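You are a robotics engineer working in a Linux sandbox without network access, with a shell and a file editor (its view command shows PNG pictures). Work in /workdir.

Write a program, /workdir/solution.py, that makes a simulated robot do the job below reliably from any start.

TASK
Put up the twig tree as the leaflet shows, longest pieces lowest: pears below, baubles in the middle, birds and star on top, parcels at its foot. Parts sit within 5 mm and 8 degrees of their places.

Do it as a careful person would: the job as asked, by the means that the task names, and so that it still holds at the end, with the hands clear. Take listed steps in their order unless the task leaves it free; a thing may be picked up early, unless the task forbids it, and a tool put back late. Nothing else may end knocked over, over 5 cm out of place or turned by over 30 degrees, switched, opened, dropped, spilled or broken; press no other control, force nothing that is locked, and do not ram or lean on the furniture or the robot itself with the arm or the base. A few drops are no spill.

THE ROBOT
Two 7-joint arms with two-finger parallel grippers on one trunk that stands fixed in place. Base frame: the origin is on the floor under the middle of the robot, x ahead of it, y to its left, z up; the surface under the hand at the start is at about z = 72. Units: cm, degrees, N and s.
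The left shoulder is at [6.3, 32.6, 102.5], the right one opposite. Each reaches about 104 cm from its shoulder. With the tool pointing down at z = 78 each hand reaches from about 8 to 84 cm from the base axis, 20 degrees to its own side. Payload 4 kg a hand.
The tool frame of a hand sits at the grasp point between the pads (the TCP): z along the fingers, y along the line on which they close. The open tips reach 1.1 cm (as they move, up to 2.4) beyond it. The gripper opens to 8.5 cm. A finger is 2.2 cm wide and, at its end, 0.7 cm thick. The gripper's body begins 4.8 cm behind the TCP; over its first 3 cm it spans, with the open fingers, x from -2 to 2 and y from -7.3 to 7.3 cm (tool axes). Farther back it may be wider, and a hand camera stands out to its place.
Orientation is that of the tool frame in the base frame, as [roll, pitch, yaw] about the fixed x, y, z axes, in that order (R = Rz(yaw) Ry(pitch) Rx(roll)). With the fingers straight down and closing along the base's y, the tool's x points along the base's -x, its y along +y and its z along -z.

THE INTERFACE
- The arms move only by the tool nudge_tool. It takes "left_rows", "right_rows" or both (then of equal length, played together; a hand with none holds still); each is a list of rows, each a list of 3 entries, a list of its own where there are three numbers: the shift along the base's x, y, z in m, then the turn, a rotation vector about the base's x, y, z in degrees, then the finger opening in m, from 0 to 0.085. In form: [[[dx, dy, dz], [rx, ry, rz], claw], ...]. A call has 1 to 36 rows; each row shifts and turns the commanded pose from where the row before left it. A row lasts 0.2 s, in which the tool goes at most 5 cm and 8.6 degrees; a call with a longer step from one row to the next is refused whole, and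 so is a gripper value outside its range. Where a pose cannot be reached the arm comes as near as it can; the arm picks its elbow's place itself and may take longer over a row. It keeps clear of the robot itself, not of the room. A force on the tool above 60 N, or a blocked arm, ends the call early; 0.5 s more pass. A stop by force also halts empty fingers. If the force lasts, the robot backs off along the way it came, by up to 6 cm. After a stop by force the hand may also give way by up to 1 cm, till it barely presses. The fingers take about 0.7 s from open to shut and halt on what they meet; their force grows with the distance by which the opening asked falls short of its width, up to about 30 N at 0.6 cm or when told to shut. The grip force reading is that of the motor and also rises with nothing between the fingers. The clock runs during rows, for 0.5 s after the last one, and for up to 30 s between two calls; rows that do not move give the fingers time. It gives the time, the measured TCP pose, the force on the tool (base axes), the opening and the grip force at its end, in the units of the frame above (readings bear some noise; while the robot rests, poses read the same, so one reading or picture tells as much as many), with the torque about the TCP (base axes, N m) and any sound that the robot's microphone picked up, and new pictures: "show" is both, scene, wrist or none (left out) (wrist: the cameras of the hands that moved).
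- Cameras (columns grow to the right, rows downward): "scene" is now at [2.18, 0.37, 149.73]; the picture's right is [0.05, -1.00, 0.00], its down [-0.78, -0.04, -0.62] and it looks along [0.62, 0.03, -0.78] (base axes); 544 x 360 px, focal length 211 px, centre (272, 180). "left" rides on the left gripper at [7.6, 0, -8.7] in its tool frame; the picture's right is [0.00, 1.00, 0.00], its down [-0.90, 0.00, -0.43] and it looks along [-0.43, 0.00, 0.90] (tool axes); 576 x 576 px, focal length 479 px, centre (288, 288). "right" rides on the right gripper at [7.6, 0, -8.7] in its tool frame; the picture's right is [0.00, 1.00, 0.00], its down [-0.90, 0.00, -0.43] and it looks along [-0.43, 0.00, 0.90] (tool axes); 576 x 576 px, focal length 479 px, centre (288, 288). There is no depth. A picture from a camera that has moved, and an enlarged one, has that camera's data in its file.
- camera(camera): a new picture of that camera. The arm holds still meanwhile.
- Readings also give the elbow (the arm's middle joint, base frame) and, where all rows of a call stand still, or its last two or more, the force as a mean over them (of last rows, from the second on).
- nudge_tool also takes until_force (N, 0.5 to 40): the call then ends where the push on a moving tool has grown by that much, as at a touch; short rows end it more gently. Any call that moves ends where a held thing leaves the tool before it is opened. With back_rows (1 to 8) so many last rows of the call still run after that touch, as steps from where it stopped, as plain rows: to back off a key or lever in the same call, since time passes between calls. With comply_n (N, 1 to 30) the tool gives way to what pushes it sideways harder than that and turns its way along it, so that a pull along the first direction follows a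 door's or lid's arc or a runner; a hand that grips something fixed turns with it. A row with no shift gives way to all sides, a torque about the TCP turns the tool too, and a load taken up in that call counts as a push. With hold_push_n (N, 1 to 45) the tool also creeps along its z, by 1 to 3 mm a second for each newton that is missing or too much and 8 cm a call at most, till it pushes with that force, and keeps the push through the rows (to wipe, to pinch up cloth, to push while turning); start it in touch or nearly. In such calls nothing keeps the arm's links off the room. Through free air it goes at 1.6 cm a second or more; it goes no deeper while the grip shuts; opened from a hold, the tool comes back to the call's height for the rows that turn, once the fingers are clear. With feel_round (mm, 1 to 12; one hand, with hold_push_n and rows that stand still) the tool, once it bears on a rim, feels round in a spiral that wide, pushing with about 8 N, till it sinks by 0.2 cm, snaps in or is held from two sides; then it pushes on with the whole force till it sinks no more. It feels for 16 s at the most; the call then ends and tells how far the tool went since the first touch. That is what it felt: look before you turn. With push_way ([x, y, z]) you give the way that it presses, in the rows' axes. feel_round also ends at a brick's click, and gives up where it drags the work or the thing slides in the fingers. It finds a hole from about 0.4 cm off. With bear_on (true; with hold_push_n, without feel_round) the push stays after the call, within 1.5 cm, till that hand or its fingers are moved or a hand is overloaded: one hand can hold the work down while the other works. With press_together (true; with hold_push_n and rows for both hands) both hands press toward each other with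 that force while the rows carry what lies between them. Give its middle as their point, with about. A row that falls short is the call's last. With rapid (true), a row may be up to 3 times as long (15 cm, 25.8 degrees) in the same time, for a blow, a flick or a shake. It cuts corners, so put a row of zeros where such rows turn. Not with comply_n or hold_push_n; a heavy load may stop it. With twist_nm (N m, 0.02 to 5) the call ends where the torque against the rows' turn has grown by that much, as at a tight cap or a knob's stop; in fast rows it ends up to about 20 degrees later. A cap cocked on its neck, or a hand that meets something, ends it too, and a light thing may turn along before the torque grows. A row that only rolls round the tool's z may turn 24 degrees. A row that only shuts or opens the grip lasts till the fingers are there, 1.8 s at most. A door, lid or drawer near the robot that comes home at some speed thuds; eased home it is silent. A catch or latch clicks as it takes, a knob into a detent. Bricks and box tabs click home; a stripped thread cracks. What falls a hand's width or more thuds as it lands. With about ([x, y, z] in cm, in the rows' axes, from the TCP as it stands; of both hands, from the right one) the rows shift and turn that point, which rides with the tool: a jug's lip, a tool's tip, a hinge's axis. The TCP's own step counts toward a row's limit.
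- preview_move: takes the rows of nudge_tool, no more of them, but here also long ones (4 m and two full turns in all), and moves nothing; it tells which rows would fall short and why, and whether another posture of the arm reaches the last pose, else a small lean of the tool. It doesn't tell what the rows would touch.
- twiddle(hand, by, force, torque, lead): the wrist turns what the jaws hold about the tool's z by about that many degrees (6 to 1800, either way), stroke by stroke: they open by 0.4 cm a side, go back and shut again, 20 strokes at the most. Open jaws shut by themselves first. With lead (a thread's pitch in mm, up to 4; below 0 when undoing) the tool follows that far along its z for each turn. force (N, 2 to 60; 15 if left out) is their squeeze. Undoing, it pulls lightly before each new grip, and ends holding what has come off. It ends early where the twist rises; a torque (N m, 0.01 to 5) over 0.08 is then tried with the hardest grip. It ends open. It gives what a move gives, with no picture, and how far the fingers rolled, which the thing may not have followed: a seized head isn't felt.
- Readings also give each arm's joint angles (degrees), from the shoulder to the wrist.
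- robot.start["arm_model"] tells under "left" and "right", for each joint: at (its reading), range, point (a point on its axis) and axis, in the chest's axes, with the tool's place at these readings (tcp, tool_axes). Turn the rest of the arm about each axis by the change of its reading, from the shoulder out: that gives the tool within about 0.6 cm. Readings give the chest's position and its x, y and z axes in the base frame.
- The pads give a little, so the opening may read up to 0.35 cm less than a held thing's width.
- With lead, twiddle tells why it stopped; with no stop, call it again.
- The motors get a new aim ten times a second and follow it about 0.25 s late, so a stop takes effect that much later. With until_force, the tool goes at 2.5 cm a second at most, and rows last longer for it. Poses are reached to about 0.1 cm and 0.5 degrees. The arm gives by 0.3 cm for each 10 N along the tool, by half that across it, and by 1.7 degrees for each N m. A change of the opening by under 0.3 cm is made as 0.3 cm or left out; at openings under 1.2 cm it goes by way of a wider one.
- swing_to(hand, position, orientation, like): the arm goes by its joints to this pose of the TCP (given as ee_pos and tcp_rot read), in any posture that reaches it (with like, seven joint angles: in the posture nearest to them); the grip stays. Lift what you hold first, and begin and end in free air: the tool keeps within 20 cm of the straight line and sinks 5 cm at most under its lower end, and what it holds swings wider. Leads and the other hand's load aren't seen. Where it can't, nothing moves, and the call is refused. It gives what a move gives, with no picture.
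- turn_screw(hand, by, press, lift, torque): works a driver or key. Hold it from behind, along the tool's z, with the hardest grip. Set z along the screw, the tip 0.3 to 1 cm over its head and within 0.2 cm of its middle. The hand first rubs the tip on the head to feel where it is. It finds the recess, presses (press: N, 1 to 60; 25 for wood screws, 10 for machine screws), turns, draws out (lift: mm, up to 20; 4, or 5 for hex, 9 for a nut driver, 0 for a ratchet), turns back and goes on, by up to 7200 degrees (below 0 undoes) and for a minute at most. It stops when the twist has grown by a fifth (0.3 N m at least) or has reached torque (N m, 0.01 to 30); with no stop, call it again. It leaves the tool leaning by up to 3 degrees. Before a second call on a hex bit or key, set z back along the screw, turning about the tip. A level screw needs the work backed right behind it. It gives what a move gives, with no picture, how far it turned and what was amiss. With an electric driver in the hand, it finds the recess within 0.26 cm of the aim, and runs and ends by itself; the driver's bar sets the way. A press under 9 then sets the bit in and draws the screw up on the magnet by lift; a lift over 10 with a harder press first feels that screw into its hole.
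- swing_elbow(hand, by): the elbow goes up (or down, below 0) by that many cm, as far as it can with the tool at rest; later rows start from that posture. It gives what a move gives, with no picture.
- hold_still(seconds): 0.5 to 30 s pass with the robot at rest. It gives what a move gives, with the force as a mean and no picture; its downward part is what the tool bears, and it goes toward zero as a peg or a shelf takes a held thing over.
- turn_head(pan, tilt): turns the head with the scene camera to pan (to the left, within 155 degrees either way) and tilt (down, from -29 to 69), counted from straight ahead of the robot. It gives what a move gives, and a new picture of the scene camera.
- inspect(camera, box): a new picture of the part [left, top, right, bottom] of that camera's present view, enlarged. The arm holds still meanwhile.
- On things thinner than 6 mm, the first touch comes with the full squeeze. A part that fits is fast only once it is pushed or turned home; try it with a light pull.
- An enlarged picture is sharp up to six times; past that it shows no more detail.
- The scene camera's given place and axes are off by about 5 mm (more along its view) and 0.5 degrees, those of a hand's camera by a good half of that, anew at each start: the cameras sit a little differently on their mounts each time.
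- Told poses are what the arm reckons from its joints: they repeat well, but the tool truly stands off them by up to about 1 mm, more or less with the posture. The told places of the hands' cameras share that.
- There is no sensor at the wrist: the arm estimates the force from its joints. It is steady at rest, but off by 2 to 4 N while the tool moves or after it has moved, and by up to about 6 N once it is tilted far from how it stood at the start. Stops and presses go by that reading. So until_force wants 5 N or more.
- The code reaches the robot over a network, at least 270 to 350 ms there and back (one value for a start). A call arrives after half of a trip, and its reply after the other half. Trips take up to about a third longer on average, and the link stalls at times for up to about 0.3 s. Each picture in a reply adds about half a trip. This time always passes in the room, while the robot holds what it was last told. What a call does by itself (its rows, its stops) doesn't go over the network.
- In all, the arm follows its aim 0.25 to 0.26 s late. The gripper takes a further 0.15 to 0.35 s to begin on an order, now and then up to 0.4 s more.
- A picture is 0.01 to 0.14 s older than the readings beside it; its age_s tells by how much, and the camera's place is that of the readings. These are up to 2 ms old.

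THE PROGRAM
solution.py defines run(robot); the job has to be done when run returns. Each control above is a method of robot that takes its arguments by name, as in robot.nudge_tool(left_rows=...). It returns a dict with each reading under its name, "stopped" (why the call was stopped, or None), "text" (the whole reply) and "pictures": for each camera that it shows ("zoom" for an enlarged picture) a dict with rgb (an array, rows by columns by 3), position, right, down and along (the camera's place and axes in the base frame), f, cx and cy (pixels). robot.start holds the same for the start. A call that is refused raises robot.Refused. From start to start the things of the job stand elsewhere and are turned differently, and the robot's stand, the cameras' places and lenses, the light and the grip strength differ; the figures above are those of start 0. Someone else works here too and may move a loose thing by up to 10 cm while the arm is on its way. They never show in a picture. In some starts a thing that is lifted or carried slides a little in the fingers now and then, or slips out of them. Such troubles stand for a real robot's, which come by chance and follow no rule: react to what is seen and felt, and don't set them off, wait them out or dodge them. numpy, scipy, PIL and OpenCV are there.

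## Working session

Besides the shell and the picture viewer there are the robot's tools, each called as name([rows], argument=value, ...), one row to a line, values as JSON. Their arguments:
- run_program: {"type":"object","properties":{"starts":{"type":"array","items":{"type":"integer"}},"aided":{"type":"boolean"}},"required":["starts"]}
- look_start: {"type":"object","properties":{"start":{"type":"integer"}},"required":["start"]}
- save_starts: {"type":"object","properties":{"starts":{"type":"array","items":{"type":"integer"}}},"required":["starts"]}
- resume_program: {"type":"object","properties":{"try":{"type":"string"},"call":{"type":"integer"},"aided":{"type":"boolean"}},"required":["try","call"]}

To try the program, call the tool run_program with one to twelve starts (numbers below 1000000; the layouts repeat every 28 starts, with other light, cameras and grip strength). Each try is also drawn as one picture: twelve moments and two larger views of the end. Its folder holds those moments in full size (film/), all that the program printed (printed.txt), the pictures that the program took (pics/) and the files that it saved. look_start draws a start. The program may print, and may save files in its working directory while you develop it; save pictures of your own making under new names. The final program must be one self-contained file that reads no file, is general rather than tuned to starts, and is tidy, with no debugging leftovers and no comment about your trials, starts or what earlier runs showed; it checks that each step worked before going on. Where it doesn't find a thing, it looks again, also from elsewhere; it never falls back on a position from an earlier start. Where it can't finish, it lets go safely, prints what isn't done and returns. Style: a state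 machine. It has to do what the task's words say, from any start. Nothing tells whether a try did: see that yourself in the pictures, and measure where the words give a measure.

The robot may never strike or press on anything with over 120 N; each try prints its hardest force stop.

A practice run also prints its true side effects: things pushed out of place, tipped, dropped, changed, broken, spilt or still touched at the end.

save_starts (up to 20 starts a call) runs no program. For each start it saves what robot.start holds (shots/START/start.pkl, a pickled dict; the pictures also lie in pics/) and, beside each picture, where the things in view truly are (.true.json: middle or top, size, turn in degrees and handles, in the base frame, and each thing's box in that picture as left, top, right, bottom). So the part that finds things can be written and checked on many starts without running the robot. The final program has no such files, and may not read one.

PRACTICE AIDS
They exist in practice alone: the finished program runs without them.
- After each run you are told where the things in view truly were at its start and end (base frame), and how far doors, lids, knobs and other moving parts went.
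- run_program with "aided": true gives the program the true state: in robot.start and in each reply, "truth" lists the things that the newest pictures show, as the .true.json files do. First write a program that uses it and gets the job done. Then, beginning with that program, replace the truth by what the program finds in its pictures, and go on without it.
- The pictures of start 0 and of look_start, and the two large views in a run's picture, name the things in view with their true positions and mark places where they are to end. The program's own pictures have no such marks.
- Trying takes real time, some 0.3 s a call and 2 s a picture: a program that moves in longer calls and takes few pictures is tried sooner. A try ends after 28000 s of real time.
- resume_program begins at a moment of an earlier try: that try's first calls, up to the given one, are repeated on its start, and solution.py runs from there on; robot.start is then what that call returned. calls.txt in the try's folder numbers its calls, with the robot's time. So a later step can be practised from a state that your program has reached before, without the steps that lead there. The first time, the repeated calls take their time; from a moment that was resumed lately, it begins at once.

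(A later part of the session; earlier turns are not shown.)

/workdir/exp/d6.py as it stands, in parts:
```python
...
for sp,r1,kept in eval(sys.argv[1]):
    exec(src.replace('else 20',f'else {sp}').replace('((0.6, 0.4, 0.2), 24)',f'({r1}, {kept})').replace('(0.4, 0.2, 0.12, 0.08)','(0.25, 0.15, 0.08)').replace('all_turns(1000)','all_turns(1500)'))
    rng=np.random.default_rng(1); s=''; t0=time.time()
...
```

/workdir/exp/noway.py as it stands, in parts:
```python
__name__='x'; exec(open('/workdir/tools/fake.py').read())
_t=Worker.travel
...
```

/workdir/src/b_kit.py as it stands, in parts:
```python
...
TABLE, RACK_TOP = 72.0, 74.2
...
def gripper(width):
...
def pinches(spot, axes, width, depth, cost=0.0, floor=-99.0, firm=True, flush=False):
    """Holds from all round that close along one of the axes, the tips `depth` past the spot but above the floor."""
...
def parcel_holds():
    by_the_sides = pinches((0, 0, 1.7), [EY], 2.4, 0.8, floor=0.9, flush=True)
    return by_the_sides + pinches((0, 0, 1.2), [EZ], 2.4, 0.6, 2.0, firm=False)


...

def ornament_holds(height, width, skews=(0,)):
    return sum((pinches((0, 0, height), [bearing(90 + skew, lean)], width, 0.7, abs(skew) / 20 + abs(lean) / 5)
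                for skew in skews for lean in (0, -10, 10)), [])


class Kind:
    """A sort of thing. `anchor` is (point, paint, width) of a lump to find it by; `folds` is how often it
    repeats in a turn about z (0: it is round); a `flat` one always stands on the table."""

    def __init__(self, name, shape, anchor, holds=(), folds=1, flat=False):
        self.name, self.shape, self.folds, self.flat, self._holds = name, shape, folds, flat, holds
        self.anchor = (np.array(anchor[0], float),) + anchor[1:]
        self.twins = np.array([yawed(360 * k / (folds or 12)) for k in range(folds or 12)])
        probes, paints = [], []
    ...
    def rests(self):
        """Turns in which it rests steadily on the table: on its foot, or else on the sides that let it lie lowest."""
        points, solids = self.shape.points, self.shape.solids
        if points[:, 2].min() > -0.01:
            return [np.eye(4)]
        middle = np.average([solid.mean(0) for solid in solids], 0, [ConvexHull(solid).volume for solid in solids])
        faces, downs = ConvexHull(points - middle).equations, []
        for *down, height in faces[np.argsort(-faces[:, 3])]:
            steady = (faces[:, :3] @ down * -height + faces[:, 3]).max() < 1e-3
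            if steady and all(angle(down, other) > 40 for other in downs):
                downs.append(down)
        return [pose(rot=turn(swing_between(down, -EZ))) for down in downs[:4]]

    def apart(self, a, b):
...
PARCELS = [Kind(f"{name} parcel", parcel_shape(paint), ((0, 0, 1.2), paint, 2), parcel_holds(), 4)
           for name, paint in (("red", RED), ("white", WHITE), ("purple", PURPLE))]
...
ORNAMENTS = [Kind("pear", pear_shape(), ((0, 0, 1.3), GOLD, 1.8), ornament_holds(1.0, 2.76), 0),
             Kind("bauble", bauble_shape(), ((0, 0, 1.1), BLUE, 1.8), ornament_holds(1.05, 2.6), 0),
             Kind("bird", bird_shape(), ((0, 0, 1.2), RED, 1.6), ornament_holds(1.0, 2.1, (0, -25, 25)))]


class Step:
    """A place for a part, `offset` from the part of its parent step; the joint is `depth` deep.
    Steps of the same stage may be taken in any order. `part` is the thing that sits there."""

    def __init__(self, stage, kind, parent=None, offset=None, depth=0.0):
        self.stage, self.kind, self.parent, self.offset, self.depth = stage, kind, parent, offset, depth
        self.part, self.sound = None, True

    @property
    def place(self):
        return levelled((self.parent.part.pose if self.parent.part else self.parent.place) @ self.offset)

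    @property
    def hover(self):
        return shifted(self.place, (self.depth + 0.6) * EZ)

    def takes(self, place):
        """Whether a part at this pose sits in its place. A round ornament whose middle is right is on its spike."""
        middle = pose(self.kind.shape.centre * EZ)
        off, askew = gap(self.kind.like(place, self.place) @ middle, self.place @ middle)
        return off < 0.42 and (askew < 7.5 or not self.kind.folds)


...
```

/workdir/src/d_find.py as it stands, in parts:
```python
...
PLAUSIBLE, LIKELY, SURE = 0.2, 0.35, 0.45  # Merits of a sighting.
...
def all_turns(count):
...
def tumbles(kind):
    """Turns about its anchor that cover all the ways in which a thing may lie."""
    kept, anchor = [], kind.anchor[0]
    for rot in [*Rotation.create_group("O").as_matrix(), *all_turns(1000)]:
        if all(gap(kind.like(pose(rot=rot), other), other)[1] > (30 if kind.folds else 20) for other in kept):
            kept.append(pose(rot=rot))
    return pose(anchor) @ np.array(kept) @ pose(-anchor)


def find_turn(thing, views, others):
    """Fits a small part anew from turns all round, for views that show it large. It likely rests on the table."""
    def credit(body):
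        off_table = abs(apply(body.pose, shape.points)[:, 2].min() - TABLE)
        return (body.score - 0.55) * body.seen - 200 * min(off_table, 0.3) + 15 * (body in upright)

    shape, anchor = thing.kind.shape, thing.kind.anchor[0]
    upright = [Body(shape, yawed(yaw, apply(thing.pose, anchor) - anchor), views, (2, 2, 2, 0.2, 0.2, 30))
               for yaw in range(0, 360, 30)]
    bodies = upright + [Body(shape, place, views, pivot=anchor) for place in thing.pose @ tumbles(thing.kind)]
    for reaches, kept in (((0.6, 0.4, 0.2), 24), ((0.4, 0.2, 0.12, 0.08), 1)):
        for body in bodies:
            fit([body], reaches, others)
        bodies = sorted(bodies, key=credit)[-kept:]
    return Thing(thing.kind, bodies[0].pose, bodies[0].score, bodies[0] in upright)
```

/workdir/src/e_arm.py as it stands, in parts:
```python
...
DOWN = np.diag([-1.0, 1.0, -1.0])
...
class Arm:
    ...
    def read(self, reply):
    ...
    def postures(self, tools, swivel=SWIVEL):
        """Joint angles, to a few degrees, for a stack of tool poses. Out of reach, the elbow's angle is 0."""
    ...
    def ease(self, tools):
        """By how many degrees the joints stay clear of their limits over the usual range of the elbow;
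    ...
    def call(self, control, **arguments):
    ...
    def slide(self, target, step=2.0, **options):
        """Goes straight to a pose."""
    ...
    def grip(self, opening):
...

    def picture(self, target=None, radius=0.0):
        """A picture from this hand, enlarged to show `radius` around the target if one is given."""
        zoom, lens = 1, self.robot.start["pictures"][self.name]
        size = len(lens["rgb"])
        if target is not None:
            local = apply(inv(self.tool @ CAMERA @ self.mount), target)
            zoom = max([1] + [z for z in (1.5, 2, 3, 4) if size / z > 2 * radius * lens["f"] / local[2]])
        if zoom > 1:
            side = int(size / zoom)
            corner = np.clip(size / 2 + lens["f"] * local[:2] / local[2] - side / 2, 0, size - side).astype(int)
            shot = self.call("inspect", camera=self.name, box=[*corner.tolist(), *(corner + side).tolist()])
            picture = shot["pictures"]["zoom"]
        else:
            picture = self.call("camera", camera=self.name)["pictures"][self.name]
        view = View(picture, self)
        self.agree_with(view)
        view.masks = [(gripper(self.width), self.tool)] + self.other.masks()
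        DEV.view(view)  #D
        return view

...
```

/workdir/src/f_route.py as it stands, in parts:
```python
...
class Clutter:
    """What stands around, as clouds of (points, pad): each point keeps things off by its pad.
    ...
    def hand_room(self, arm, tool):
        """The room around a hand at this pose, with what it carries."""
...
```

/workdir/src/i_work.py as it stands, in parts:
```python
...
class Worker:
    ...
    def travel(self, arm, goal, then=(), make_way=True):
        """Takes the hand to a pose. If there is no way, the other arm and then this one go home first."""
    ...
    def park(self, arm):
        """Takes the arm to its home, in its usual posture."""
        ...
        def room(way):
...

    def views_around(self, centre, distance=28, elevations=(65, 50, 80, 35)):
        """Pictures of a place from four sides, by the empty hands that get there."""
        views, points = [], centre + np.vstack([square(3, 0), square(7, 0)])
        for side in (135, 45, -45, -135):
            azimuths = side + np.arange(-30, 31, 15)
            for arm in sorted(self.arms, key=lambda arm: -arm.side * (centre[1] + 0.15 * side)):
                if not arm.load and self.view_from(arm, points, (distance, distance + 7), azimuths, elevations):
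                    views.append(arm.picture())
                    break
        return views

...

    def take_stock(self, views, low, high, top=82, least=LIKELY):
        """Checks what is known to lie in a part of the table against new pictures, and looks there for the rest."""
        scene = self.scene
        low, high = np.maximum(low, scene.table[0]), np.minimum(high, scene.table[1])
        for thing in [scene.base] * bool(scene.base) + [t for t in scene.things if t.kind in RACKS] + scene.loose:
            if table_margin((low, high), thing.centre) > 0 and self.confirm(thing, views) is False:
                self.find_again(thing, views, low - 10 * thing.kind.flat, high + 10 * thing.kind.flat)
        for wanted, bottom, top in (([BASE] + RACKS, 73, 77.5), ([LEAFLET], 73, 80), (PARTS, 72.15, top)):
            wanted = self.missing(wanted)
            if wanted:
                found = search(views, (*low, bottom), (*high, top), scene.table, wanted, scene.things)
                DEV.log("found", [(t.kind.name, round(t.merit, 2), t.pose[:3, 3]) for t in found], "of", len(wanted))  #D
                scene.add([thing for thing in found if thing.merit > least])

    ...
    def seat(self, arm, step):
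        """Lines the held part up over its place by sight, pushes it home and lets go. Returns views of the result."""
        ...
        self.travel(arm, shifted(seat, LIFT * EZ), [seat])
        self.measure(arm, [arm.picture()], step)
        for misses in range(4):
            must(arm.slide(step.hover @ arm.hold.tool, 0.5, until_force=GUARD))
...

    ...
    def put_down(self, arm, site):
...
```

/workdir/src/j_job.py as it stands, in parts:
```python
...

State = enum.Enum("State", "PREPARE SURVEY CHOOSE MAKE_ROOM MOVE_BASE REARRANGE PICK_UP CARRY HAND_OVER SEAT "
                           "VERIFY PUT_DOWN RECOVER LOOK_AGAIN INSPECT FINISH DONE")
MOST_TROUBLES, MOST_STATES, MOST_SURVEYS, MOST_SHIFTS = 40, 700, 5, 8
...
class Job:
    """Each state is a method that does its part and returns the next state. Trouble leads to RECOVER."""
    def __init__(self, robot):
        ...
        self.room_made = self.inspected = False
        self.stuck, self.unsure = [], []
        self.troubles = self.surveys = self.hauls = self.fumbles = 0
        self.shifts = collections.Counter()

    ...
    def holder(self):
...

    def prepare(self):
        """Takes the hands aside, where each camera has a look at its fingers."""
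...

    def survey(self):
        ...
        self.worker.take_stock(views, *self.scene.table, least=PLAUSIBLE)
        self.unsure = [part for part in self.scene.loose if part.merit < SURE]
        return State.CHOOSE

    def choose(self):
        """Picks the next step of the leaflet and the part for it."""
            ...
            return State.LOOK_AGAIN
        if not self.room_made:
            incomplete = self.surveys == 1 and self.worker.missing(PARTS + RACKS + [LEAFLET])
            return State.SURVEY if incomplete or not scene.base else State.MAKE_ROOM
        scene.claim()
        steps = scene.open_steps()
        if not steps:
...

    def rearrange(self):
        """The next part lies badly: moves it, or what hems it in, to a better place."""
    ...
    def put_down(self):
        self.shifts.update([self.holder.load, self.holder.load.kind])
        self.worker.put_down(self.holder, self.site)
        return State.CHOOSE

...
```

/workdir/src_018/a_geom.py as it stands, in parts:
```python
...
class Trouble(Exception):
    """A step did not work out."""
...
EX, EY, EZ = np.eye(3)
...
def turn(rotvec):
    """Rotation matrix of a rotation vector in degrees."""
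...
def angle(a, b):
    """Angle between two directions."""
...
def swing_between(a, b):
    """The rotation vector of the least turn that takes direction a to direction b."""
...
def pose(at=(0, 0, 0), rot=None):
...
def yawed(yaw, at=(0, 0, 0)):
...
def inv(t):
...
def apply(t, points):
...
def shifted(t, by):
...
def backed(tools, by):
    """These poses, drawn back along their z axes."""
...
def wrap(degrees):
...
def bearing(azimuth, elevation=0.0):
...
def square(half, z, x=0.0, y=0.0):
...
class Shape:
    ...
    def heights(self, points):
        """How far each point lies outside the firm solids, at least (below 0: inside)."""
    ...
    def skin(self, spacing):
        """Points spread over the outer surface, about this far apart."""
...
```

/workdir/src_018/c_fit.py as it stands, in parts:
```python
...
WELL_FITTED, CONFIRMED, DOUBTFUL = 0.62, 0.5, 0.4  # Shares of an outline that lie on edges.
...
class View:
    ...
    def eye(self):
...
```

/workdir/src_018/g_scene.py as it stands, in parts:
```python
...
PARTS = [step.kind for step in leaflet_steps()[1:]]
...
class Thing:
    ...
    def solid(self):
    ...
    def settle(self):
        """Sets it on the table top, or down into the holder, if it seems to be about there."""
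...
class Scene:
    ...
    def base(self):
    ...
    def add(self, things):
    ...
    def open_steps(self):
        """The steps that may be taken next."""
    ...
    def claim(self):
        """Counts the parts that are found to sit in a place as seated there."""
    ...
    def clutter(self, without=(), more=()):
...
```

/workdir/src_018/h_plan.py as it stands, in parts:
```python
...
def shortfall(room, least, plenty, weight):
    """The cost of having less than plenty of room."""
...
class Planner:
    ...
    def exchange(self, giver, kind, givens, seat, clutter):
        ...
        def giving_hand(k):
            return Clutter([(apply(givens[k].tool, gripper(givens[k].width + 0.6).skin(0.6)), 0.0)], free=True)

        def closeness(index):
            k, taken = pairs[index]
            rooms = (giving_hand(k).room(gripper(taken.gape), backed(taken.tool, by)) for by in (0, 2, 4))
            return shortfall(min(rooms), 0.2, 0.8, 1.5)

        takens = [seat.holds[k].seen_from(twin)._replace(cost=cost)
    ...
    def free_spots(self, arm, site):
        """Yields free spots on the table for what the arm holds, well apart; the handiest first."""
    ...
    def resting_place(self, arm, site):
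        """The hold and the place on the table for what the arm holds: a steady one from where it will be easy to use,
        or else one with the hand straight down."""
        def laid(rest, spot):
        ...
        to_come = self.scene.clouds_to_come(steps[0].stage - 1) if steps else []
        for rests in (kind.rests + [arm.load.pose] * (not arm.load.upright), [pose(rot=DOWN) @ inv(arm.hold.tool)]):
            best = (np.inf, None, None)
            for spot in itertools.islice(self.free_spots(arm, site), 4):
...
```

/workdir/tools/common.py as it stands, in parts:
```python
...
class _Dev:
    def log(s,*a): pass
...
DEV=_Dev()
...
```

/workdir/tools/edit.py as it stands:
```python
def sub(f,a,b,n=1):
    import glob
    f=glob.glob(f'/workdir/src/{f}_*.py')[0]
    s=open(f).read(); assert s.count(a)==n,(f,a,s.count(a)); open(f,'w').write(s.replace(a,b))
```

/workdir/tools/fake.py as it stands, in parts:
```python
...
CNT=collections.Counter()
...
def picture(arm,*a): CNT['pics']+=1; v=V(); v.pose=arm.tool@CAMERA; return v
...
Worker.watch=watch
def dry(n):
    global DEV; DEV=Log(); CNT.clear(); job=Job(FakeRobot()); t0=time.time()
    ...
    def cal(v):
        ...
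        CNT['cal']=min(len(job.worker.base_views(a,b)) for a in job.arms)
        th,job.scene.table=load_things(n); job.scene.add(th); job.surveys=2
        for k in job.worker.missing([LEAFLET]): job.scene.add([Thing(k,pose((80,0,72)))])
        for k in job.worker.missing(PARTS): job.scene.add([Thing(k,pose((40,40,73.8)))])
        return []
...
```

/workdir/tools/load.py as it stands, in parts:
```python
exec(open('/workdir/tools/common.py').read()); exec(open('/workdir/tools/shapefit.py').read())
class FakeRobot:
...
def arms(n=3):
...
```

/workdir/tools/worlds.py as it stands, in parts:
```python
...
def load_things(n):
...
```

```bash
cd /workdir && cat > /tmp/e5.py <<'EOF'
exec(open('tools/edit.py').read())
sub('d','(30 if kind.folds else 20)','(30 if kind.folds else 13)')
sub('d','all_turns(1000)','all_turns(1500)')
sub('d','(((0.6, 0.4, 0.2), 24), ((0.4, 0.2, 0.12, 0.08), 1))','(((0.6, 0.35, 0.2), 24), ((0.3, 0.15, 0.08), 1))')
sub('b','''    by_the_sides = pinches((0, 0, 1.7), [EY], 2.4, 0.8, floor=0.9, flush=True)
    return by_the_sides + pinches((0, 0, 1.2), [EZ], 2.4, 0.6, 2.0, firm=False)
''','''    by_the_sides = pinches((0, 0, 1.7), [EY], 2.4, 0.8, floor=0.9, flush=True)
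    return by_the_sides + pinches((0, 0, 1.2), [EY, EZ], 2.4, 0.6, 2.0, firm=False)
''')
sub('b','''def ornament_holds(height, width, skews=(0,)):
    return sum((pinches((0, 0, height), [bearing(90 + skew, lean)], width, 0.7, abs(skew) / 20 + abs(lean) / 5)
                for skew in skews for lean in (0, -10, 10)), [])
''','''def ornament_holds(height, width, skews=(0,)):
    return sum((pinches((0, 0, height), [bearing(90 + skew, lean)], width, 0.7, abs(skew) / 20 + abs(lean) / 5)
                for skew in skews for lean in (0, -10, 10)), [])


def bird_holds():
    """By its flanks; and for one that lies on its side, from breast to back below the tail, or by the tail."""
    lengthwise = pinches((0, 0, 0.7), [bearing(skew) for skew in (0, -20, 20)], 2.1, 0.7, 2.5)
    lengthwise = [hold._replace(tool=shifted(hold.tool, -low * EZ)) for hold in lengthwise for low in (0.4, 0.7)]
    by_the_tail = pinches((-1.75, 0, 2.08), [bearing(0, 56)], 0.25, 0.5, 2.5, firm=False)
    by_the_tail = [hold._replace(tool=shifted(hold.tool, 0.6 * bearing(180, 34))) for hold in by_the_tail]
    return ornament_holds(1.0, 2.1, (0, -25, 25)) + lengthwise + by_the_tail
''')
sub('b','''ornament_holds(1.0, 2.1, (0, -25, 25)))]''','''bird_holds())]''')
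sub('b','''        """Turns in which it rests steadily on the table: on its foot, or else on the sides that let it lie lowest."""
        points, solids = self.shape.points, self.shape.solids
        if points[:, 2].min() > -0.01:
            return [np.eye(4)]
        middle = np.average([solid.mean(0) for solid in solids], 0, [ConvexHull(solid).volume for solid in solids])
        faces, downs = ConvexHull(points - middle).equations, []
        for *down, height in faces[np.argsort(-faces[:, 3])]:
            steady = (faces[:, :3] @ down * -height + faces[:, 3]).max() < 1e-3
            if steady and all(angle(down, other) > 40 for other in downs):
                downs.append(down)
        return [pose(rot=turn(swing_between(down, -EZ))) for down in downs[:4]]
''','''        """Turns in which it lies steadily on the table, on the sides that let it lie lowest."""
        points, solids = self.shape.points, self.shape.solids
        middle = np.average([solid.mean(0) for solid in solids], 0, [ConvexHull(solid).volume for solid in solids])
        faces, downs = ConvexHull(points - middle).equations, [-EZ]
        for *down, height in faces[np.argsort(-faces[:, 3])]:
            steady = (faces[:, :3] @ down * -height + faces[:, 3]).max() < 1e-3
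            if steady and (self.twins[:, :3, :3] @ down @ np.transpose(downs)).max() < 0.77:
                downs.append(down)
        return [pose(rot=turn(swing_between(down, -EZ))) for down in downs[1:5]]
''')
sub('b','''class Step:
    """A place''','''SMALL = PARCELS + ORNAMENTS  # These can stand on their foot, and their turn is hard to see from afar.


class Step:
    """A place''')
s=open('src/b_kit.py').read().replace('bird_holds())]\n\n\nSMALL','bird_holds())]\nSMALL'); open('src/b_kit.py','w').write(s)
sub('h','''        """The hold and the place on the table for what the arm holds: a steady one from where it will be easy to use,
        or else one with the hand straight down."""''','''        """The hold and the place on the table for what the arm holds, from where it will be easy to use:
        standing if it can, else lying steadily, else with the hand straight down."""''')
sub('h','''        for rests in (kind.rests + [arm.load.pose] * (not arm.load.upright), [pose(rot=DOWN) @ inv(arm.hold.tool)]):
''','''        standing, lying = [np.eye(4)] * (kind in SMALL), kind.rests + [arm.load.pose] * (not arm.load.upright)
        for rests in (standing, lying, [pose(rot=DOWN) @ inv(arm.hold.tool)]):
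''')
sub('e','def picture(self, target=None, radius=0.0):','def picture(self, target=None, radius=np.inf):')
sub('i','''    def views_around(self, centre, distance=28, elevations=(65, 50, 80, 35)):
        """Pictures of a place from four sides, by the empty hands that get there."""
        views, points = [], centre + np.vstack([square(3, 0), square(7, 0)])
''','''    def views_around(self, centre, distance=28, elevations=(65, 50, 80, 35), radius=np.inf):
        """Pictures of a place from four sides, by the empty hands that get there; enlarged to show this radius."""
        views, points = [], centre + min(radius / 14, 1) * np.vstack([square(3, 0), square(7, 0)])
''')
sub('i','''                    views.append(arm.picture())
                    break
''','''                    views.append(arm.picture(centre, radius))
                    break
''')
sub('i','''    def take_stock(self,''','''    def examine(self, part):
        """Finds which way up a small part lies, from enlarged pictures."""
        views = self.views_around(part.centre, 25, (30, 40, 50, 62), 3.2)
        found = find_turn(part, views, self.scene.solids([part]))
        DEV.log("EXAMINE", part.kind.name, len(views), round(found.merit, 2), found.upright, found.pose[2, :3], part.pose[2, :3], found.centre - part.centre)  #D
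        if len(views) > 1 and found.merit > CONFIRMED:
            part.pose, part.upright = found.pose, found.upright
            part.settle()

    def take_stock(self,''')
sub('i','for misses in range(4):','for misses in range(3):')
sub('j','''"PREPARE SURVEY CHOOSE MAKE_ROOM MOVE_BASE REARRANGE PICK_UP CARRY HAND_OVER SEAT "
                           "VERIFY PUT_DOWN''','''"PREPARE SURVEY CHOOSE EXAMINE MAKE_ROOM MOVE_BASE REARRANGE PICK_UP CARRY HAND_OVER "
                           "SEAT VERIFY PUT_DOWN''')
sub('j','''        self.stuck, self.unsure = [], []
''','''        self.stuck, self.unsure, self.turn_known = [], [], set()
''')
sub('j','''    def prepare(self):''','''    @property
    def tumbled(self):
        """The small parts that may lie otherwise than they seem to."""
        return [part for part in self.scene.loose if part.kind in SMALL and part not in self.turn_known]

    def prepare(self):''')
sub('j','''        self.unsure = [part for part in self.scene.loose if part.merit < SURE]
''','''        self.unsure = [part for part in self.scene.loose if part.merit < SURE]
        if not self.troubles:
            self.turn_known.update(part for part in self.scene.loose if part.upright and part.merit > SURE)
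''')
sub('j','''        if not self.room_made:
            incomplete''','''        if self.room_made:
            scene.claim()
        if self.tumbled:
            return State.EXAMINE
        if not self.room_made:
            incomplete''')
sub('j','''        scene.claim()
        steps = scene.open_steps()''','''        steps = scene.open_steps()''')
sub('j','''    def rearrange(self):''','''    def examine(self):
        part = self.tumbled[0]
        self.turn_known.add(part)
        self.worker.examine(part)
        return State.CHOOSE

    def rearrange(self):''')
sub('j','''        self.worker.put_down(self.holder, self.site)
''','''        self.turn_known.discard(self.holder.load)
        self.worker.put_down(self.holder, self.site)
''')
EOF
python3 /tmp/e5.py; cat tools/worlds.py; cat > /tmp/t1.py <<'EOF'
exec(open('/workdir/tools/common.py').read())
for k in dict.fromkeys(PARTS): print(k.name,len(k.holds),len(k.firm_holds),[r[2,:3].round(2) for r in k.rests])
b=ORNAMENTS[2]; print(collections.Counter((h.width,h.cost,h.gape) for h in b.holds))
EOF
python3 /tmp/t1.py; cd src_018 && sed 's#/workdir/src/#/workdir/src_018/#' ../tools/common.py > /tmp/common_old.py && sed 's#/workdir/tools/common.py#/tmp/common_old.py#' /tmp/t1.py > /tmp/t2.py && python3 /tmp/t2.py | grep -v -e parcel -e Counter
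```

```text
_n=__name__; __name__='x'; exec(open('/workdir/tools/detect.py').read()); __name__=_n
def load_things(n):
    things,mounts,table=pickle.load(open(f'/workdir/view/world{n}.pkl','rb')); out=[]
    for nm,p,d,u in things: out.append(Thing(KINDS[nm],p,0.7,u)); out[-1].dev=d
    return out,table
COL=[(90,90,90),(140,80,40),(230,170,0),(255,255,255),(255,0,0),(0,0,255),(160,0,255),(0,160,0),(255,190,150),(0,0,0),(220,220,255)]
def topmap(things,table,k=2.6,label=''):
    im=np.full((int(90*k),int(115*k),3),30,np.uint8); px=lambda P:(np.column_stack([58-P[:,1],110-P[:,0]])*k).round().astype(np.int32)
    c=px(np.array(table)); cv2.rectangle(im,tuple(c[0].tolist()),tuple(c[1].tolist()),(150,150,140),-1)
    for W,paint in sorted([(apply(t.pose,P),p) for t in things for P,p in zip(t.kind.shape.solids,t.kind.shape.paints)],key=lambda i:i[0][:,2].max()): cv2.fillConvexPoly(im,cv2.convexHull(px(W)),COL[paint])
    for x in (40,60): im[int((110-x)*k),::6]=(0,255,255)
    im[::6,int(58*k)]=(0,255,255); cv2.putText(im,str(label),(4,14),0,0.5,(255,255,0),1); return im
red parcel 128 32 [array([ 0., -1.,  0.]), array([-0., -0., -1.])]
white parcel 128 32 [array([ 0., -1.,  0.]), array([-0., -0., -1.])]
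purple parcel 128 32 [array([ 0., -1.,  0.]), array([-0., -0., -1.])]
long trunk piece 446 130 [array([0.  , 1.  , 0.01]), array([-0., -0., -1.]), array([0.92, 0.  , 0.38])]
long branch 1090 30 [array([ 0.12,  0.99, -0.  ]), array([ 0.18, -0.74, -0.64]), array([ 0.2 , -0.98,  0.  ]), array([-0.4 , -0.5 ,  0.77])]
medium trunk piece 508 104 [array([ 0.  , -1.  ,  0.01]), array([-0., -0., -1.]), array([0.88, 0.  , 0.47])]
medium branch 1014 26 [array([ 0.15,  0.99, -0.  ]), array([ 0.22, -0.76, -0.61]), array([ 0.17, -0.96,  0.21]), array([-0.52, -0.38,  0.76])]
short trunk piece 508 120 [array([0., 1., 0.]), array([-0., -0., -1.]), array([0.8, 0. , 0.6])]
short branch 968 32 [array([0.19, 0.98, 0.  ]), array([ 0.27, -0.79, -0.55]), array([-0.67, -0.21,  0.71]), array([ 0.54,  0.  , -0.84])]
star 548 220 [array([-0.09,  0.99, -0.06]), array([-0.98,  0.  ,  0.2 ]), array([-0.59,  0.  , -0.81])]
pear 288 288 [array([ 0.55,  0.71, -0.44]), array([0.59, 0.77, 0.24]), array([-0., -0., -1.])]
bauble 288 288 [array([ 0.13, -0.1 , -0.99])]
bird 1196 1128 [array([-0.01, -0.92, -0.39]), array([ 0.05,  0.92, -0.39]), array([-0.91, -0.12,  0.39]), array([0.86, 0.  , 0.51])]
Counter({(2.1, 2.5, 3.5): 186, (2.1, 3.7, 2.8): 186, (2.1, 3.25, 3.5): 160, (2.1, 4.45, 2.8): 160, (2.1, 2.0, 3.5): 96, (2.1, 3.2, 2.8): 96, (2.1, 1.25, 3.5): 74, (2.1, 2.45, 2.8): 74, (2.1, 0.0, 3.5): 48, (2.1, 1.2, 2.8): 48, (0.25, 2.5, 1.65): 34, (0.25, 3.7, 0.95): 34})
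long trunk piece 446 130 [array([0.  , 1.  , 0.01]), array([ 0.  , -1.  ,  0.01]), array([-0., -0., -1.]), array([0.92, 0.  , 0.38])]
long branch 1090 30 [array([ 0.12,  0.99, -0.  ]), array([ 0.18, -0.74, -0.64]), array([ 0.2 , -0.98,  0.  ]), array([-0.4 , -0.5 ,  0.77])]
medium trunk piece 508 104 [array([ 0.  , -1.  ,  0.01]), array([0.  , 1.  , 0.01]), array([-0., -0., -1.]), array([0.88, 0.  , 0.47])]
medium branch 1014 26 [array([ 0.15,  0.99, -0.  ]), array([ 0.22, -0.76, -0.61]), array([ 0.17, -0.96,  0.21]), array([-0.52, -0.38,  0.76])]
short trunk piece 508 120 [array([0., 1., 0.]), array([ 0., -1.,  0.]), array([-0., -0., -1.]), array([0.8, 0. , 0.6])]
short branch 968 32 [array([0.19, 0.98, 0.  ]), array([ 0.27, -0.79, -0.55]), array([-0.67, -0.21,  0.71]), array([ 0.54,  0.  , -0.84])]
star 548 220 [array([-0.09,  0.99, -0.06]), array([ 0.09, -0.99, -0.06]), array([-0.98,  0.  ,  0.2 ]), array([0.98, 0.  , 0.2 ])]
pear 288 288 [array([0., 0., 1.])]
bauble 288 288 [array([0., 0., 1.])]
bird 756 756 [array([0., 0., 1.])]
```

```bash
cd /workdir && python3 - <<'EOF'
s=open('tools/fake.py').read()
s=s.replace("def dry(n):","""Worker.examine=lambda s,part:CNT.update({f'ex{len(s.views_around(part.centre,25,(30,40,50,62),3.2))}_':1})
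def tumble(things,n):
    rng=np.random.default_rng(n)
    for t in things:
        k=t.kind
        if k not in SMALL: continue
        for _ in range(50):
            R=pose(rot=Rotation.random(random_state=rng.integers(9999)).as_matrix()) if k.name=='bauble' else k.rests[rng.choice(2,p=[.8,.2] if k in PARCELS else [.5,.5])]
            P=yawed(rng.uniform(0,360))@R; P=shifted(P,t.centre+rng.normal(0,1,3)-apply(P,k.shape.centre)); P=shifted(P,(TABLE-apply(P,k.shape.points)[:,2].min())*EZ)
            if all(o.kind.shape.heights(apply(inv(o.pose)@P,k.shape.points)).min()>0.1 for o in things if o is not t): t.pose,t.upright=P,False; break
def dry(n):""")
s=s.replace("th,job.scene.table=load_things(n); job.scene.add(th)","th,job.scene.table=load_things(n)\n        if os.environ.get('TUMBLE'): tumble(th,n)\n        job.scene.add(th)")
open('tools/fake.py','w').write(s)
EOF
(TUMBLE=1 python3 tools/fake.py 0 1 2 3 4 & TUMBLE=1 python3 tools/fake.py 5 6 7 8 9; wait)
```

```text
5 65s [68.  3.] [54.  3.] put 3 ho 8 swing4 rows1695 elbow26 cal5 ex4_11 Not in place: red parcel, long trunk piece, long b TROUBLE the purple parcel has moved too close to the fing TROUBLE the red parcel has moved too close to the fingers
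0 79s [65. 13.] [47. 13.] put 2 ho 9 swing4 rows1677 elbow25 cal5 ex2_1 ex4_9 Not in place: purple parcel, long trunk piece, lon TROUBLE the purple parcel has moved too close to the fing TROUBLE the white parcel has moved too close to the finge
1 24s [43.  7.] [43.  7.] put 1 ho 8 swing4 elbow32 rows1580 cal5 ex4_10 Not in place: white parcel, long trunk piece, long TROUBLE the red parcel has moved too close to the fingers TROUBLE the white parcel has moved too close to the finge
6 59s [65.  3.] [57.  1.] put 1 ho 7 swing4 rows1270 elbow16 cal5 ex4_9 ex2_1 Not in place: red parcel, white parcel, purple par TROUBLE the purple parcel has moved too close to the fing
7 59s [71. -6.] [53. -6.] put 3 ho 8 swing4 rows1713 elbow29 cal5 ex2_2 ex4_8 Not in place: white parcel, long trunk piece, long TROUBLE the red parcel has moved too close to the fingers TROUBLE the white parcel has moved too close to the finge
2 210s [58. -1.] [58. -1.] put 3 ho 12 swing4 elbow60 rows3560 cal5 ex4_10 ex2_1 Not in place: bird, bird. TROUBLE the bird has moved too close to the fingers that  TROUBLE the white parcel has moved too close to the finge
8 162s [61. -1.] [61. -1.] put 2 ho 11 swing4 rows3457 elbow61 cal5 ex4_10 Not in place: bird, bird. TROUBLE the bird has moved too close to the fingers that 
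3 55s [47. -8.] [47. -8.] put 2 ho 9 swing4 elbow37 rows1703 cal5 ex2_1 ex4_9 ex3_1 Not in place: purple parcel, long trunk piece, lon TROUBLE the purple parcel has moved too close to the fing TROUBLE the white parcel has moved too close to the finge
4 51s [67.  5.] [55.  3.] put 3 ho 8 swing4 rows1718 elbow22 cal5 ex4_10 Not in place: red parcel, purple parcel, long trun TROUBLE the purple parcel has moved too close to the fing TROUBLE the white parcel has moved too close to the finge
9 120s [61.  2.] [61.  2.] put 3 ho 10 swing5 rows3508 elbow59 cal5 ex3_1 ex4_9 limit1 Not in place: bird, bird. TROUBLE the bird has moved too close to the fingers that  TROUBLE the white parcel has moved too close to the finge
```

```bash
cd /workdir && cat > /tmp/e6.py <<'EOF'
exec(open('tools/edit.py').read())
sub('h','''            return Clutter([(apply(givens[k].tool, gripper(givens[k].width + 0.6).skin(0.6)), 0.0)], free=True)

        def closeness(index):
            k, taken = pairs[index]
            rooms = (giving_hand(k).room(gripper(taken.gape), backed(taken.tool, by)) for by in (0, 2, 4))
            return shortfall(min(rooms), 0.2, 0.8, 1.5)
''','''            skins = [gripper(givens[k].width + more).skin(0.6) for more in (0, 0.6)]
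            return Clutter([(apply(givens[k].tool, skin), 0.0) for skin in skins], free=True)

        def closeness(index):
            k, taken = pairs[index]
            passed = [(taken.width, 0)] + [(taken.gape, by) for by in (0, 2, 4)]
            rooms = (giving_hand(k).room(gripper(width), backed(taken.tool, by)) for width, by in passed)
            return shortfall(min(rooms), 0.17, 0.8, 1.5)
''')
EOF
python3 /tmp/e6.py; (TUMBLE=1 python3 tools/fake.py 0 1 2 3  & TUMBLE=1 python3 tools/fake.py 5 6 8 9; wait)
```

```text
0 100s [65. 13.] [47. 13.] put 5 ho 8 swing4 rows3853 elbow50 cal5 ex2_1 ex4_11 insp44 The tree is up.
5 164s [68.  3.] [54.  3.] put 6 ho 6 swing4 rows3980 elbow61 cal5 ex4_12 insp44 The tree is up.
1 151s [43.  7.] [43.  7.] put 5 ho 6 swing4 elbow62 rows3783 cal5 ex4_13 insp44 The tree is up.
6 184s [65.  3.] [57.  1.] put 7 ho 8 swing4 rows3994 elbow52 cal5 ex4_10 ex2_1 insp44 The tree is up.
8 62s [61. -1.] [61. -1.] put 1 ho 6 swing4 rows3399 elbow39 cal5 ex4_9 insp44 The tree is up.
2 168s [58. -1.] [58. -1.] put 2 ho 8 swing4 elbow53 rows3476 cal5 ex4_10 ex2_1 insp44 The tree is up.
9 88s [61.  2.] [61.  2.] put 3 ho 5 swing5 rows3536 elbow59 cal5 ex3_1 ex4_9 limit1 insp44 The tree is up.
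Still running in the background as job /tmp/bash_jobs.1000/ed8adf153c07 (pid 8092).
```

```bash
cd /workdir && sleep 60; cat /tmp/bash_jobs.1000/ed8adf153c07/stdout | tail -1; for n in 1 6; do grep -E "^(pick|options|== (HAND|PUT|SEAT|REAR))" /tmp/dry$n.txt | grep -v -e trunk -e branch -e star | sed 's/== //' | cut -c1-90 | tr '\n' ';' | sed 's/;options/\noptions/g' | grep pick; echo; done
```

```text
3 198s [47. -8.] [47. -8.] put 2 ho 7 swing4 elbow62 rows3530 cal5 ex2_1 ex4_9 ex3_1 insp44 The tree is up.
options [inf, 11.0, inf];REARRANGE white parcel;pick purple parcel [ 52.092 -19.93   73.2  ] 0.4 right 2.4 3.8 [-0.35   0.357 -0.866];PUT_DOWN 
options [inf, 11.0, 0.3];pick purple parcel [ 36. -18.  72.] 0.3 right 2.4 3.8 [-0.224 -0.129 -0.966];SEAT purple parcel
options [inf, inf];REARRANGE red parcel;pick white parcel [ 46.379 -40.079  73.2  ] 0.5 right 2.4 3.8 [-0.089  0.492 -0.866];PUT_DOWN 
options [inf, 0.6];pick white parcel [ 36. -20.  72.] 0.6 left 2.4 3.8 [ 0.129 -0.224 -0.966];SEAT white parcel
options [inf];REARRANGE red parcel;pick red parcel [ 54.888 -30.335  73.2  ] 2.0 right 2.4 3.8 [-0.  0. -1.];PUT_DOWN 
options [7.5];pick red parcel [ 46.437 -28.736  73.2  ] 7.5 left 2.4 3.8 [-0.163 -0.473 -0.866];HAND_OVER red parcel;SEAT red parcel
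options [4.6, 3.9, 3.5, 2.3];pick pear [ 60.361 -24.141  73.097] 2.3 right 2.76 4.16 [-0.124  0.029 -0.992];SEAT pear
options [4.6];pick pear [ 64.878 -29.796  73.807] 4.6 right 2.76 4.16 [ 0.089  0.208 -0.974];HAND_OVER pear;SEAT pear
options [4.8, 1.6, 3.9, 2.2];pick bauble [ 72.125 -16.324  72.281] 1.6 right 2.6 4.0 [ 0.152  0.333 -0.931];SEAT bauble
options [3.9];pick bauble [ 68.143 -24.754  73.927] 3.9 right 2.6 4.0 [ 0.014 -0.14  -0.99 ];HAND_OVER bauble;SEAT bauble
options [8.8, 7.9, 8.9, 7.6];pick bird [ 46.037 -20.514  73.454] 7.6 right 2.1 3.5 [-0.07   0.112 -0.991];HAND_OVER bird;SEAT bird
options [8.8];REARRANGE bird;pick bird [ 58.9   -30.739  73.456] 2.5 right 2.1 3.5 [-0.127 -0.057 -0.99 ];PUT_DOWN 
options [7.4];pick bird [ 44.836 -29.443  73.456] 7.4 right 2.1 3.5 [-0.138  0.487 -0.862];SEAT bird;

options [inf, 7.6, inf];pick white parcel [ 43.561 -34.15   74.675] 7.6 right 2.4 3.8 [-0.  0. -1.];HAND_OVER white parcel;SEAT white parcel
options [inf, inf];REARRANGE red parcel;pick red parcel [ 47.813 -33.132  73.2  ] 1.7 right 2.4 3.8 [-0.373 -0.333 -0.866];PUT_DOWN 
options [0.2, inf];pick red parcel [ 38. -22.  72.] 0.2 right 2.4 3.8 [-0.129  0.224 -0.966];SEAT red parcel
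options [inf];REARRANGE purple parcel;pick purple parcel [ 43.262 -13.928  73.2  ] 2.0 right 2.4 3.8 [ 0.  0. -1.];PUT_DOWN 
options [8.3];pick purple parcel [ 46.749 -32.891  73.2  ] 8.3 right 2.4 3.8 [-0.28  -0.414 -0.866];HAND_OVER purple parcel;SEAT purple parcel
options [4.8, 4.5, 6.1, 1.6];pick pear [ 60.266 -26.494  73.097] 1.6 right 2.76 4.16 [-0.192  0.231 -0.954];SEAT pear
options [4.8];pick pear [ 64.213 -33.021  73.807] 4.8 right 2.76 4.16 [ 0.22  -0.267 -0.938];HAND_OVER pear;SEAT pear
options [2.4, 2.0, 7.4, 2.3];pick bauble [ 86.241 -31.704  72.367] 2.0 right 2.6 4.0 [ 0.363  0.125 -0.923];SEAT bauble
options [7.4];pick bauble [ 69.987 -25.204  73.093] 7.4 right 2.6 3.3 [-0.076  0.06  -0.995];SEAT bauble
options [7.9, 7.9, 7.9, 7.9];pick bird [ 65.168 -37.904  73.456] 7.9 right 2.1 3.5 [-0.114  0.042 -0.993];HAND_OVER bird;SEAT bird
options [7.9];pick bird [ 55.082 -23.479  73.454] 7.9 right 2.1 3.5 [ 0.049 -0.123 -0.991];HAND_OVER bird;SEAT bird;
```

```bash
cd /workdir && cat > tools/inject.py <<'EOF'
_carry=Job.carry; _choose=Job.choose; DROPS=collections.Counter(); RNG=np.random.default_rng(5); N=[0]
def carry(s):
    arm=s.holder; w=s.worker; t=arm.load
    if s.step and t.kind in SMALL and DROPS[t.kind]<(1 if t.kind in PARCELS else 3) and t.upright:
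        DROPS[t.kind]+=1
        spots=list(itertools.islice(s.planner.free_spots(arm,s.scene.base.pose[:3,3]),5)); spot=min(spots,key=lambda p:abs(p[1])+2*abs(p[0]-55))
        h=RNG.uniform(4.5,6.5); a=RNG.uniform(0,360)
        for k in range(6):
            tool=pose(spot+h*EZ,turn(bearing(a+60*k)*50)@arm.tool[:3,:3])
            if s.scene.clutter().hand_room(arm,tool)>1 and arm.ease(tool)>8: break
        else: tool=pose(spot+(h+3)*EZ,arm.tool[:3,:3])
        w.travel(arm,tool); arm.grip(5); arm.slide(backed(arm.tool,4)); DEV.log('TESTDROP',t.kind.name,spot)
        raise Trouble('test drop')
    return _carry(s)
def choose(s):
    N[0]+=1
    if N[0] in (9,14) and not s.holder:
        arm=s.arms[N[0]%2]; s.worker.park(arm); T=pose((42,40*arm.side,98),DOWN); q=arm.postures(T)
        if N[0]==9: q[4]=wrap(q[4]+180); q[5]*=-1; q[6]=wrap(q[6]+180)
        else: q=arm.postures(T,-10); q[0]=wrap(q[0]+180); q[1]*=-1; q[2]=wrap(q[2]+180)
        arm.call('swing_to',hand=arm.name,position=T[:3,3].tolist(),orientation=Rotation.from_matrix(T[:3,:3]).as_euler('xyz',degrees=True).tolist(),like=q.tolist())
        DEV.log('TESTODD',arm.name,arm.joints,arm.usual)
    return _choose(s)
Job.carry=carry; Job.choose=choose; MOST_TROUBLES=60
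EOF
python3 tools/build.py tools/inject.py
```

```text
2835 lines
```

run_program(starts=[8,9], aided=true)

```text
start 8: the program ran to its end; ended at 2528 s after 993 calls; force stops 0; side effects: none; picture: runs/020_start8/film.png
truly, at the start (base frame, cm): tree base middle [60.6, -0.6, 74.6], turned -80.0 degrees; tiny parcel middle [43.4, -36.1, 73.2], turned -49.0 degrees; tiny parcel middle [38.5, -42.9, 73.2], turned -140.0 degrees; tiny parcel middle [49.9, -29.8, 73.2], turned 68.0 degrees; long trunk piece middle [66.0, -18.0, 76.6], turned -89.0 degrees; long branch middle [36.3, -1.0, 73.1], turned 90.0 degrees; tree pear middle [63.0, -27.2, 73.9], turned -8.0 degrees; long branch middle [32.6, 13.9, 73.1], turned 152.0 degrees; tree pear middle [65.2, -40.1, 73.9], turned 173.0 degrees; medium trunk piece middle [43.8, -17.3, 75.3], turned 56.0 degrees; medium branch middle [55.2, 25.7, 74.7], turned -29.0 degrees; tree bauble middle [73.4, -29.2, 73.2], turned -94.0 degrees; medium branch middle [73.1, 9.2, 72.9], turned 80.0 degrees; tree bauble middle [67.8, -29.8, 73.2], turned -77.0 degrees; short trunk piece middle [58.6, -18.1, 75.2], turned -89.0 degrees; short branch middle [47.2, -7.0, 73.1], turned -13.0 degrees
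truly, at the end (base frame, cm): tree base middle [60.6, -0.6, 74.6], turned -80.0 degrees; tiny parcel middle [56.9, 3.6, 74.6], turned 100.0 degrees; tiny parcel middle [55.1, -1.6, 74.6], turned 99.0 degrees; tiny parcel middle [58.4, -5.9, 74.6], turned 10.0 degrees; long trunk piece middle [60.6, -0.6, 79.6], turned -80.0 degrees; long branch middle [59.5, 5.4, 84.8], turned 100.0 degrees; tree pear middle [62.3, -10.6, 88.6], turned 113.0 degrees; long branch middle [61.6, -6.7, 84.8], turned -80.0 degrees; tree pear middle [58.9, 9.3, 88.6], turned -135.0 degrees; medium trunk piece middle [60.6, -0.6, 85.3], turned -170.0 degrees; medium branch middle [55.5, -1.5, 89.9], turned -170.0 degrees; tree bauble middle [52.5, -2.0, 92.9], turned 108.0 degrees; medium branch middle [65.7, 0.3, 89.9], turned 10.0 degrees; tree bauble middle [68.7, 0.8, 92.9], turned 166.0 degrees; short trunk piece middle [60.6, -0.6, 89.6], turned -80.0 degrees; short branch middle [61.3, -4.8, 93.5], turned -80.0 degrees
The tree is up.

start 9: the program ran to its end; ended at 2654 s after 1012 calls; force stops 0; side effects: none; picture: runs/020_start9/film.png
truly, at the start (base frame, cm): tree base middle [60.4, 1.9, 74.6], turned -98.0 degrees; tiny parcel middle [41.0, -17.7, 73.2], turned -60.0 degrees; tiny parcel middle [42.5, -31.9, 73.2], turned -57.0 degrees; tiny parcel middle [42.1, -22.6, 73.2], turned 90.0 degrees; long trunk piece middle [67.3, -13.4, 76.6], turned -89.0 degrees; long branch middle [53.6, 16.3, 73.1], turned 6.0 degrees; tree pear middle [53.3, -28.5, 73.9], turned -149.0 degrees; long branch middle [42.9, 7.6, 73.1], turned -162.0 degrees; tree pear middle [65.2, -30.2, 73.9], turned -45.0 degrees; medium trunk piece middle [40.8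, -2.2, 75.3], turned -88.0 degrees; medium branch middle [37.1, 16.1, 72.9], turned -134.0 degrees; tree bauble middle [73.5, -23.2, 73.2], turned -67.0 degrees; medium branch middle [68.2, 26.4, 75.0], turned -79.0 degrees; tree bauble middle [84.7, -33.6, 73.2], turned 139.0 degrees; short trunk piece middle [59.9, -13.5, 75.2], turned -89.0 degrees; short branch middle [75.7, 0.3, 73.1], turned -19.0 degrees
truly, at the end (base frame, cm): tree base middle [60.4, 1.9, 74.6], turned -98.0 degrees; tiny parcel middle [58.2, 7.1, 74.6], turned 172.0 degrees; tiny parcel middle [55.0, 2.6, 74.6], turned -98.0 degrees; tiny parcel middle [56.8, -2.5, 74.6], turned 82.0 degrees; long trunk piece middle [60.4, 1.9, 79.6], turned 82.0 degrees; long branch middle [59.6, -4.2, 84.8], turned -98.0 degrees; tree pear middle [59.0, -8.1, 88.6], turned -44.0 degrees; long branch middle [61.3, 7.9, 84.8], turned 82.0 degrees; tree pear middle [61.8, 11.9, 88.6], turned -129.0 degrees; medium trunk piece middle [60.4, 1.9, 85.3], turned 172.0 degrees; medium branch middle [65.5, 1.1, 89.9], turned -9.0 degrees; tree bauble middle [52.4, 3.2, 92.9], turned -78.0 degrees; medium branch middle [55.3, 2.6, 89.9], turned 172.0 degrees; tree bauble middle [68.6, 0.7, 92.9], turned 103.0 degrees; short trunk piece middle [60.4, 1.9, 89.6], turned -98.0 degrees; short branch middle [59.8, -2.3, 93.5], turned -98.0 degrees
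The tree is up.
```

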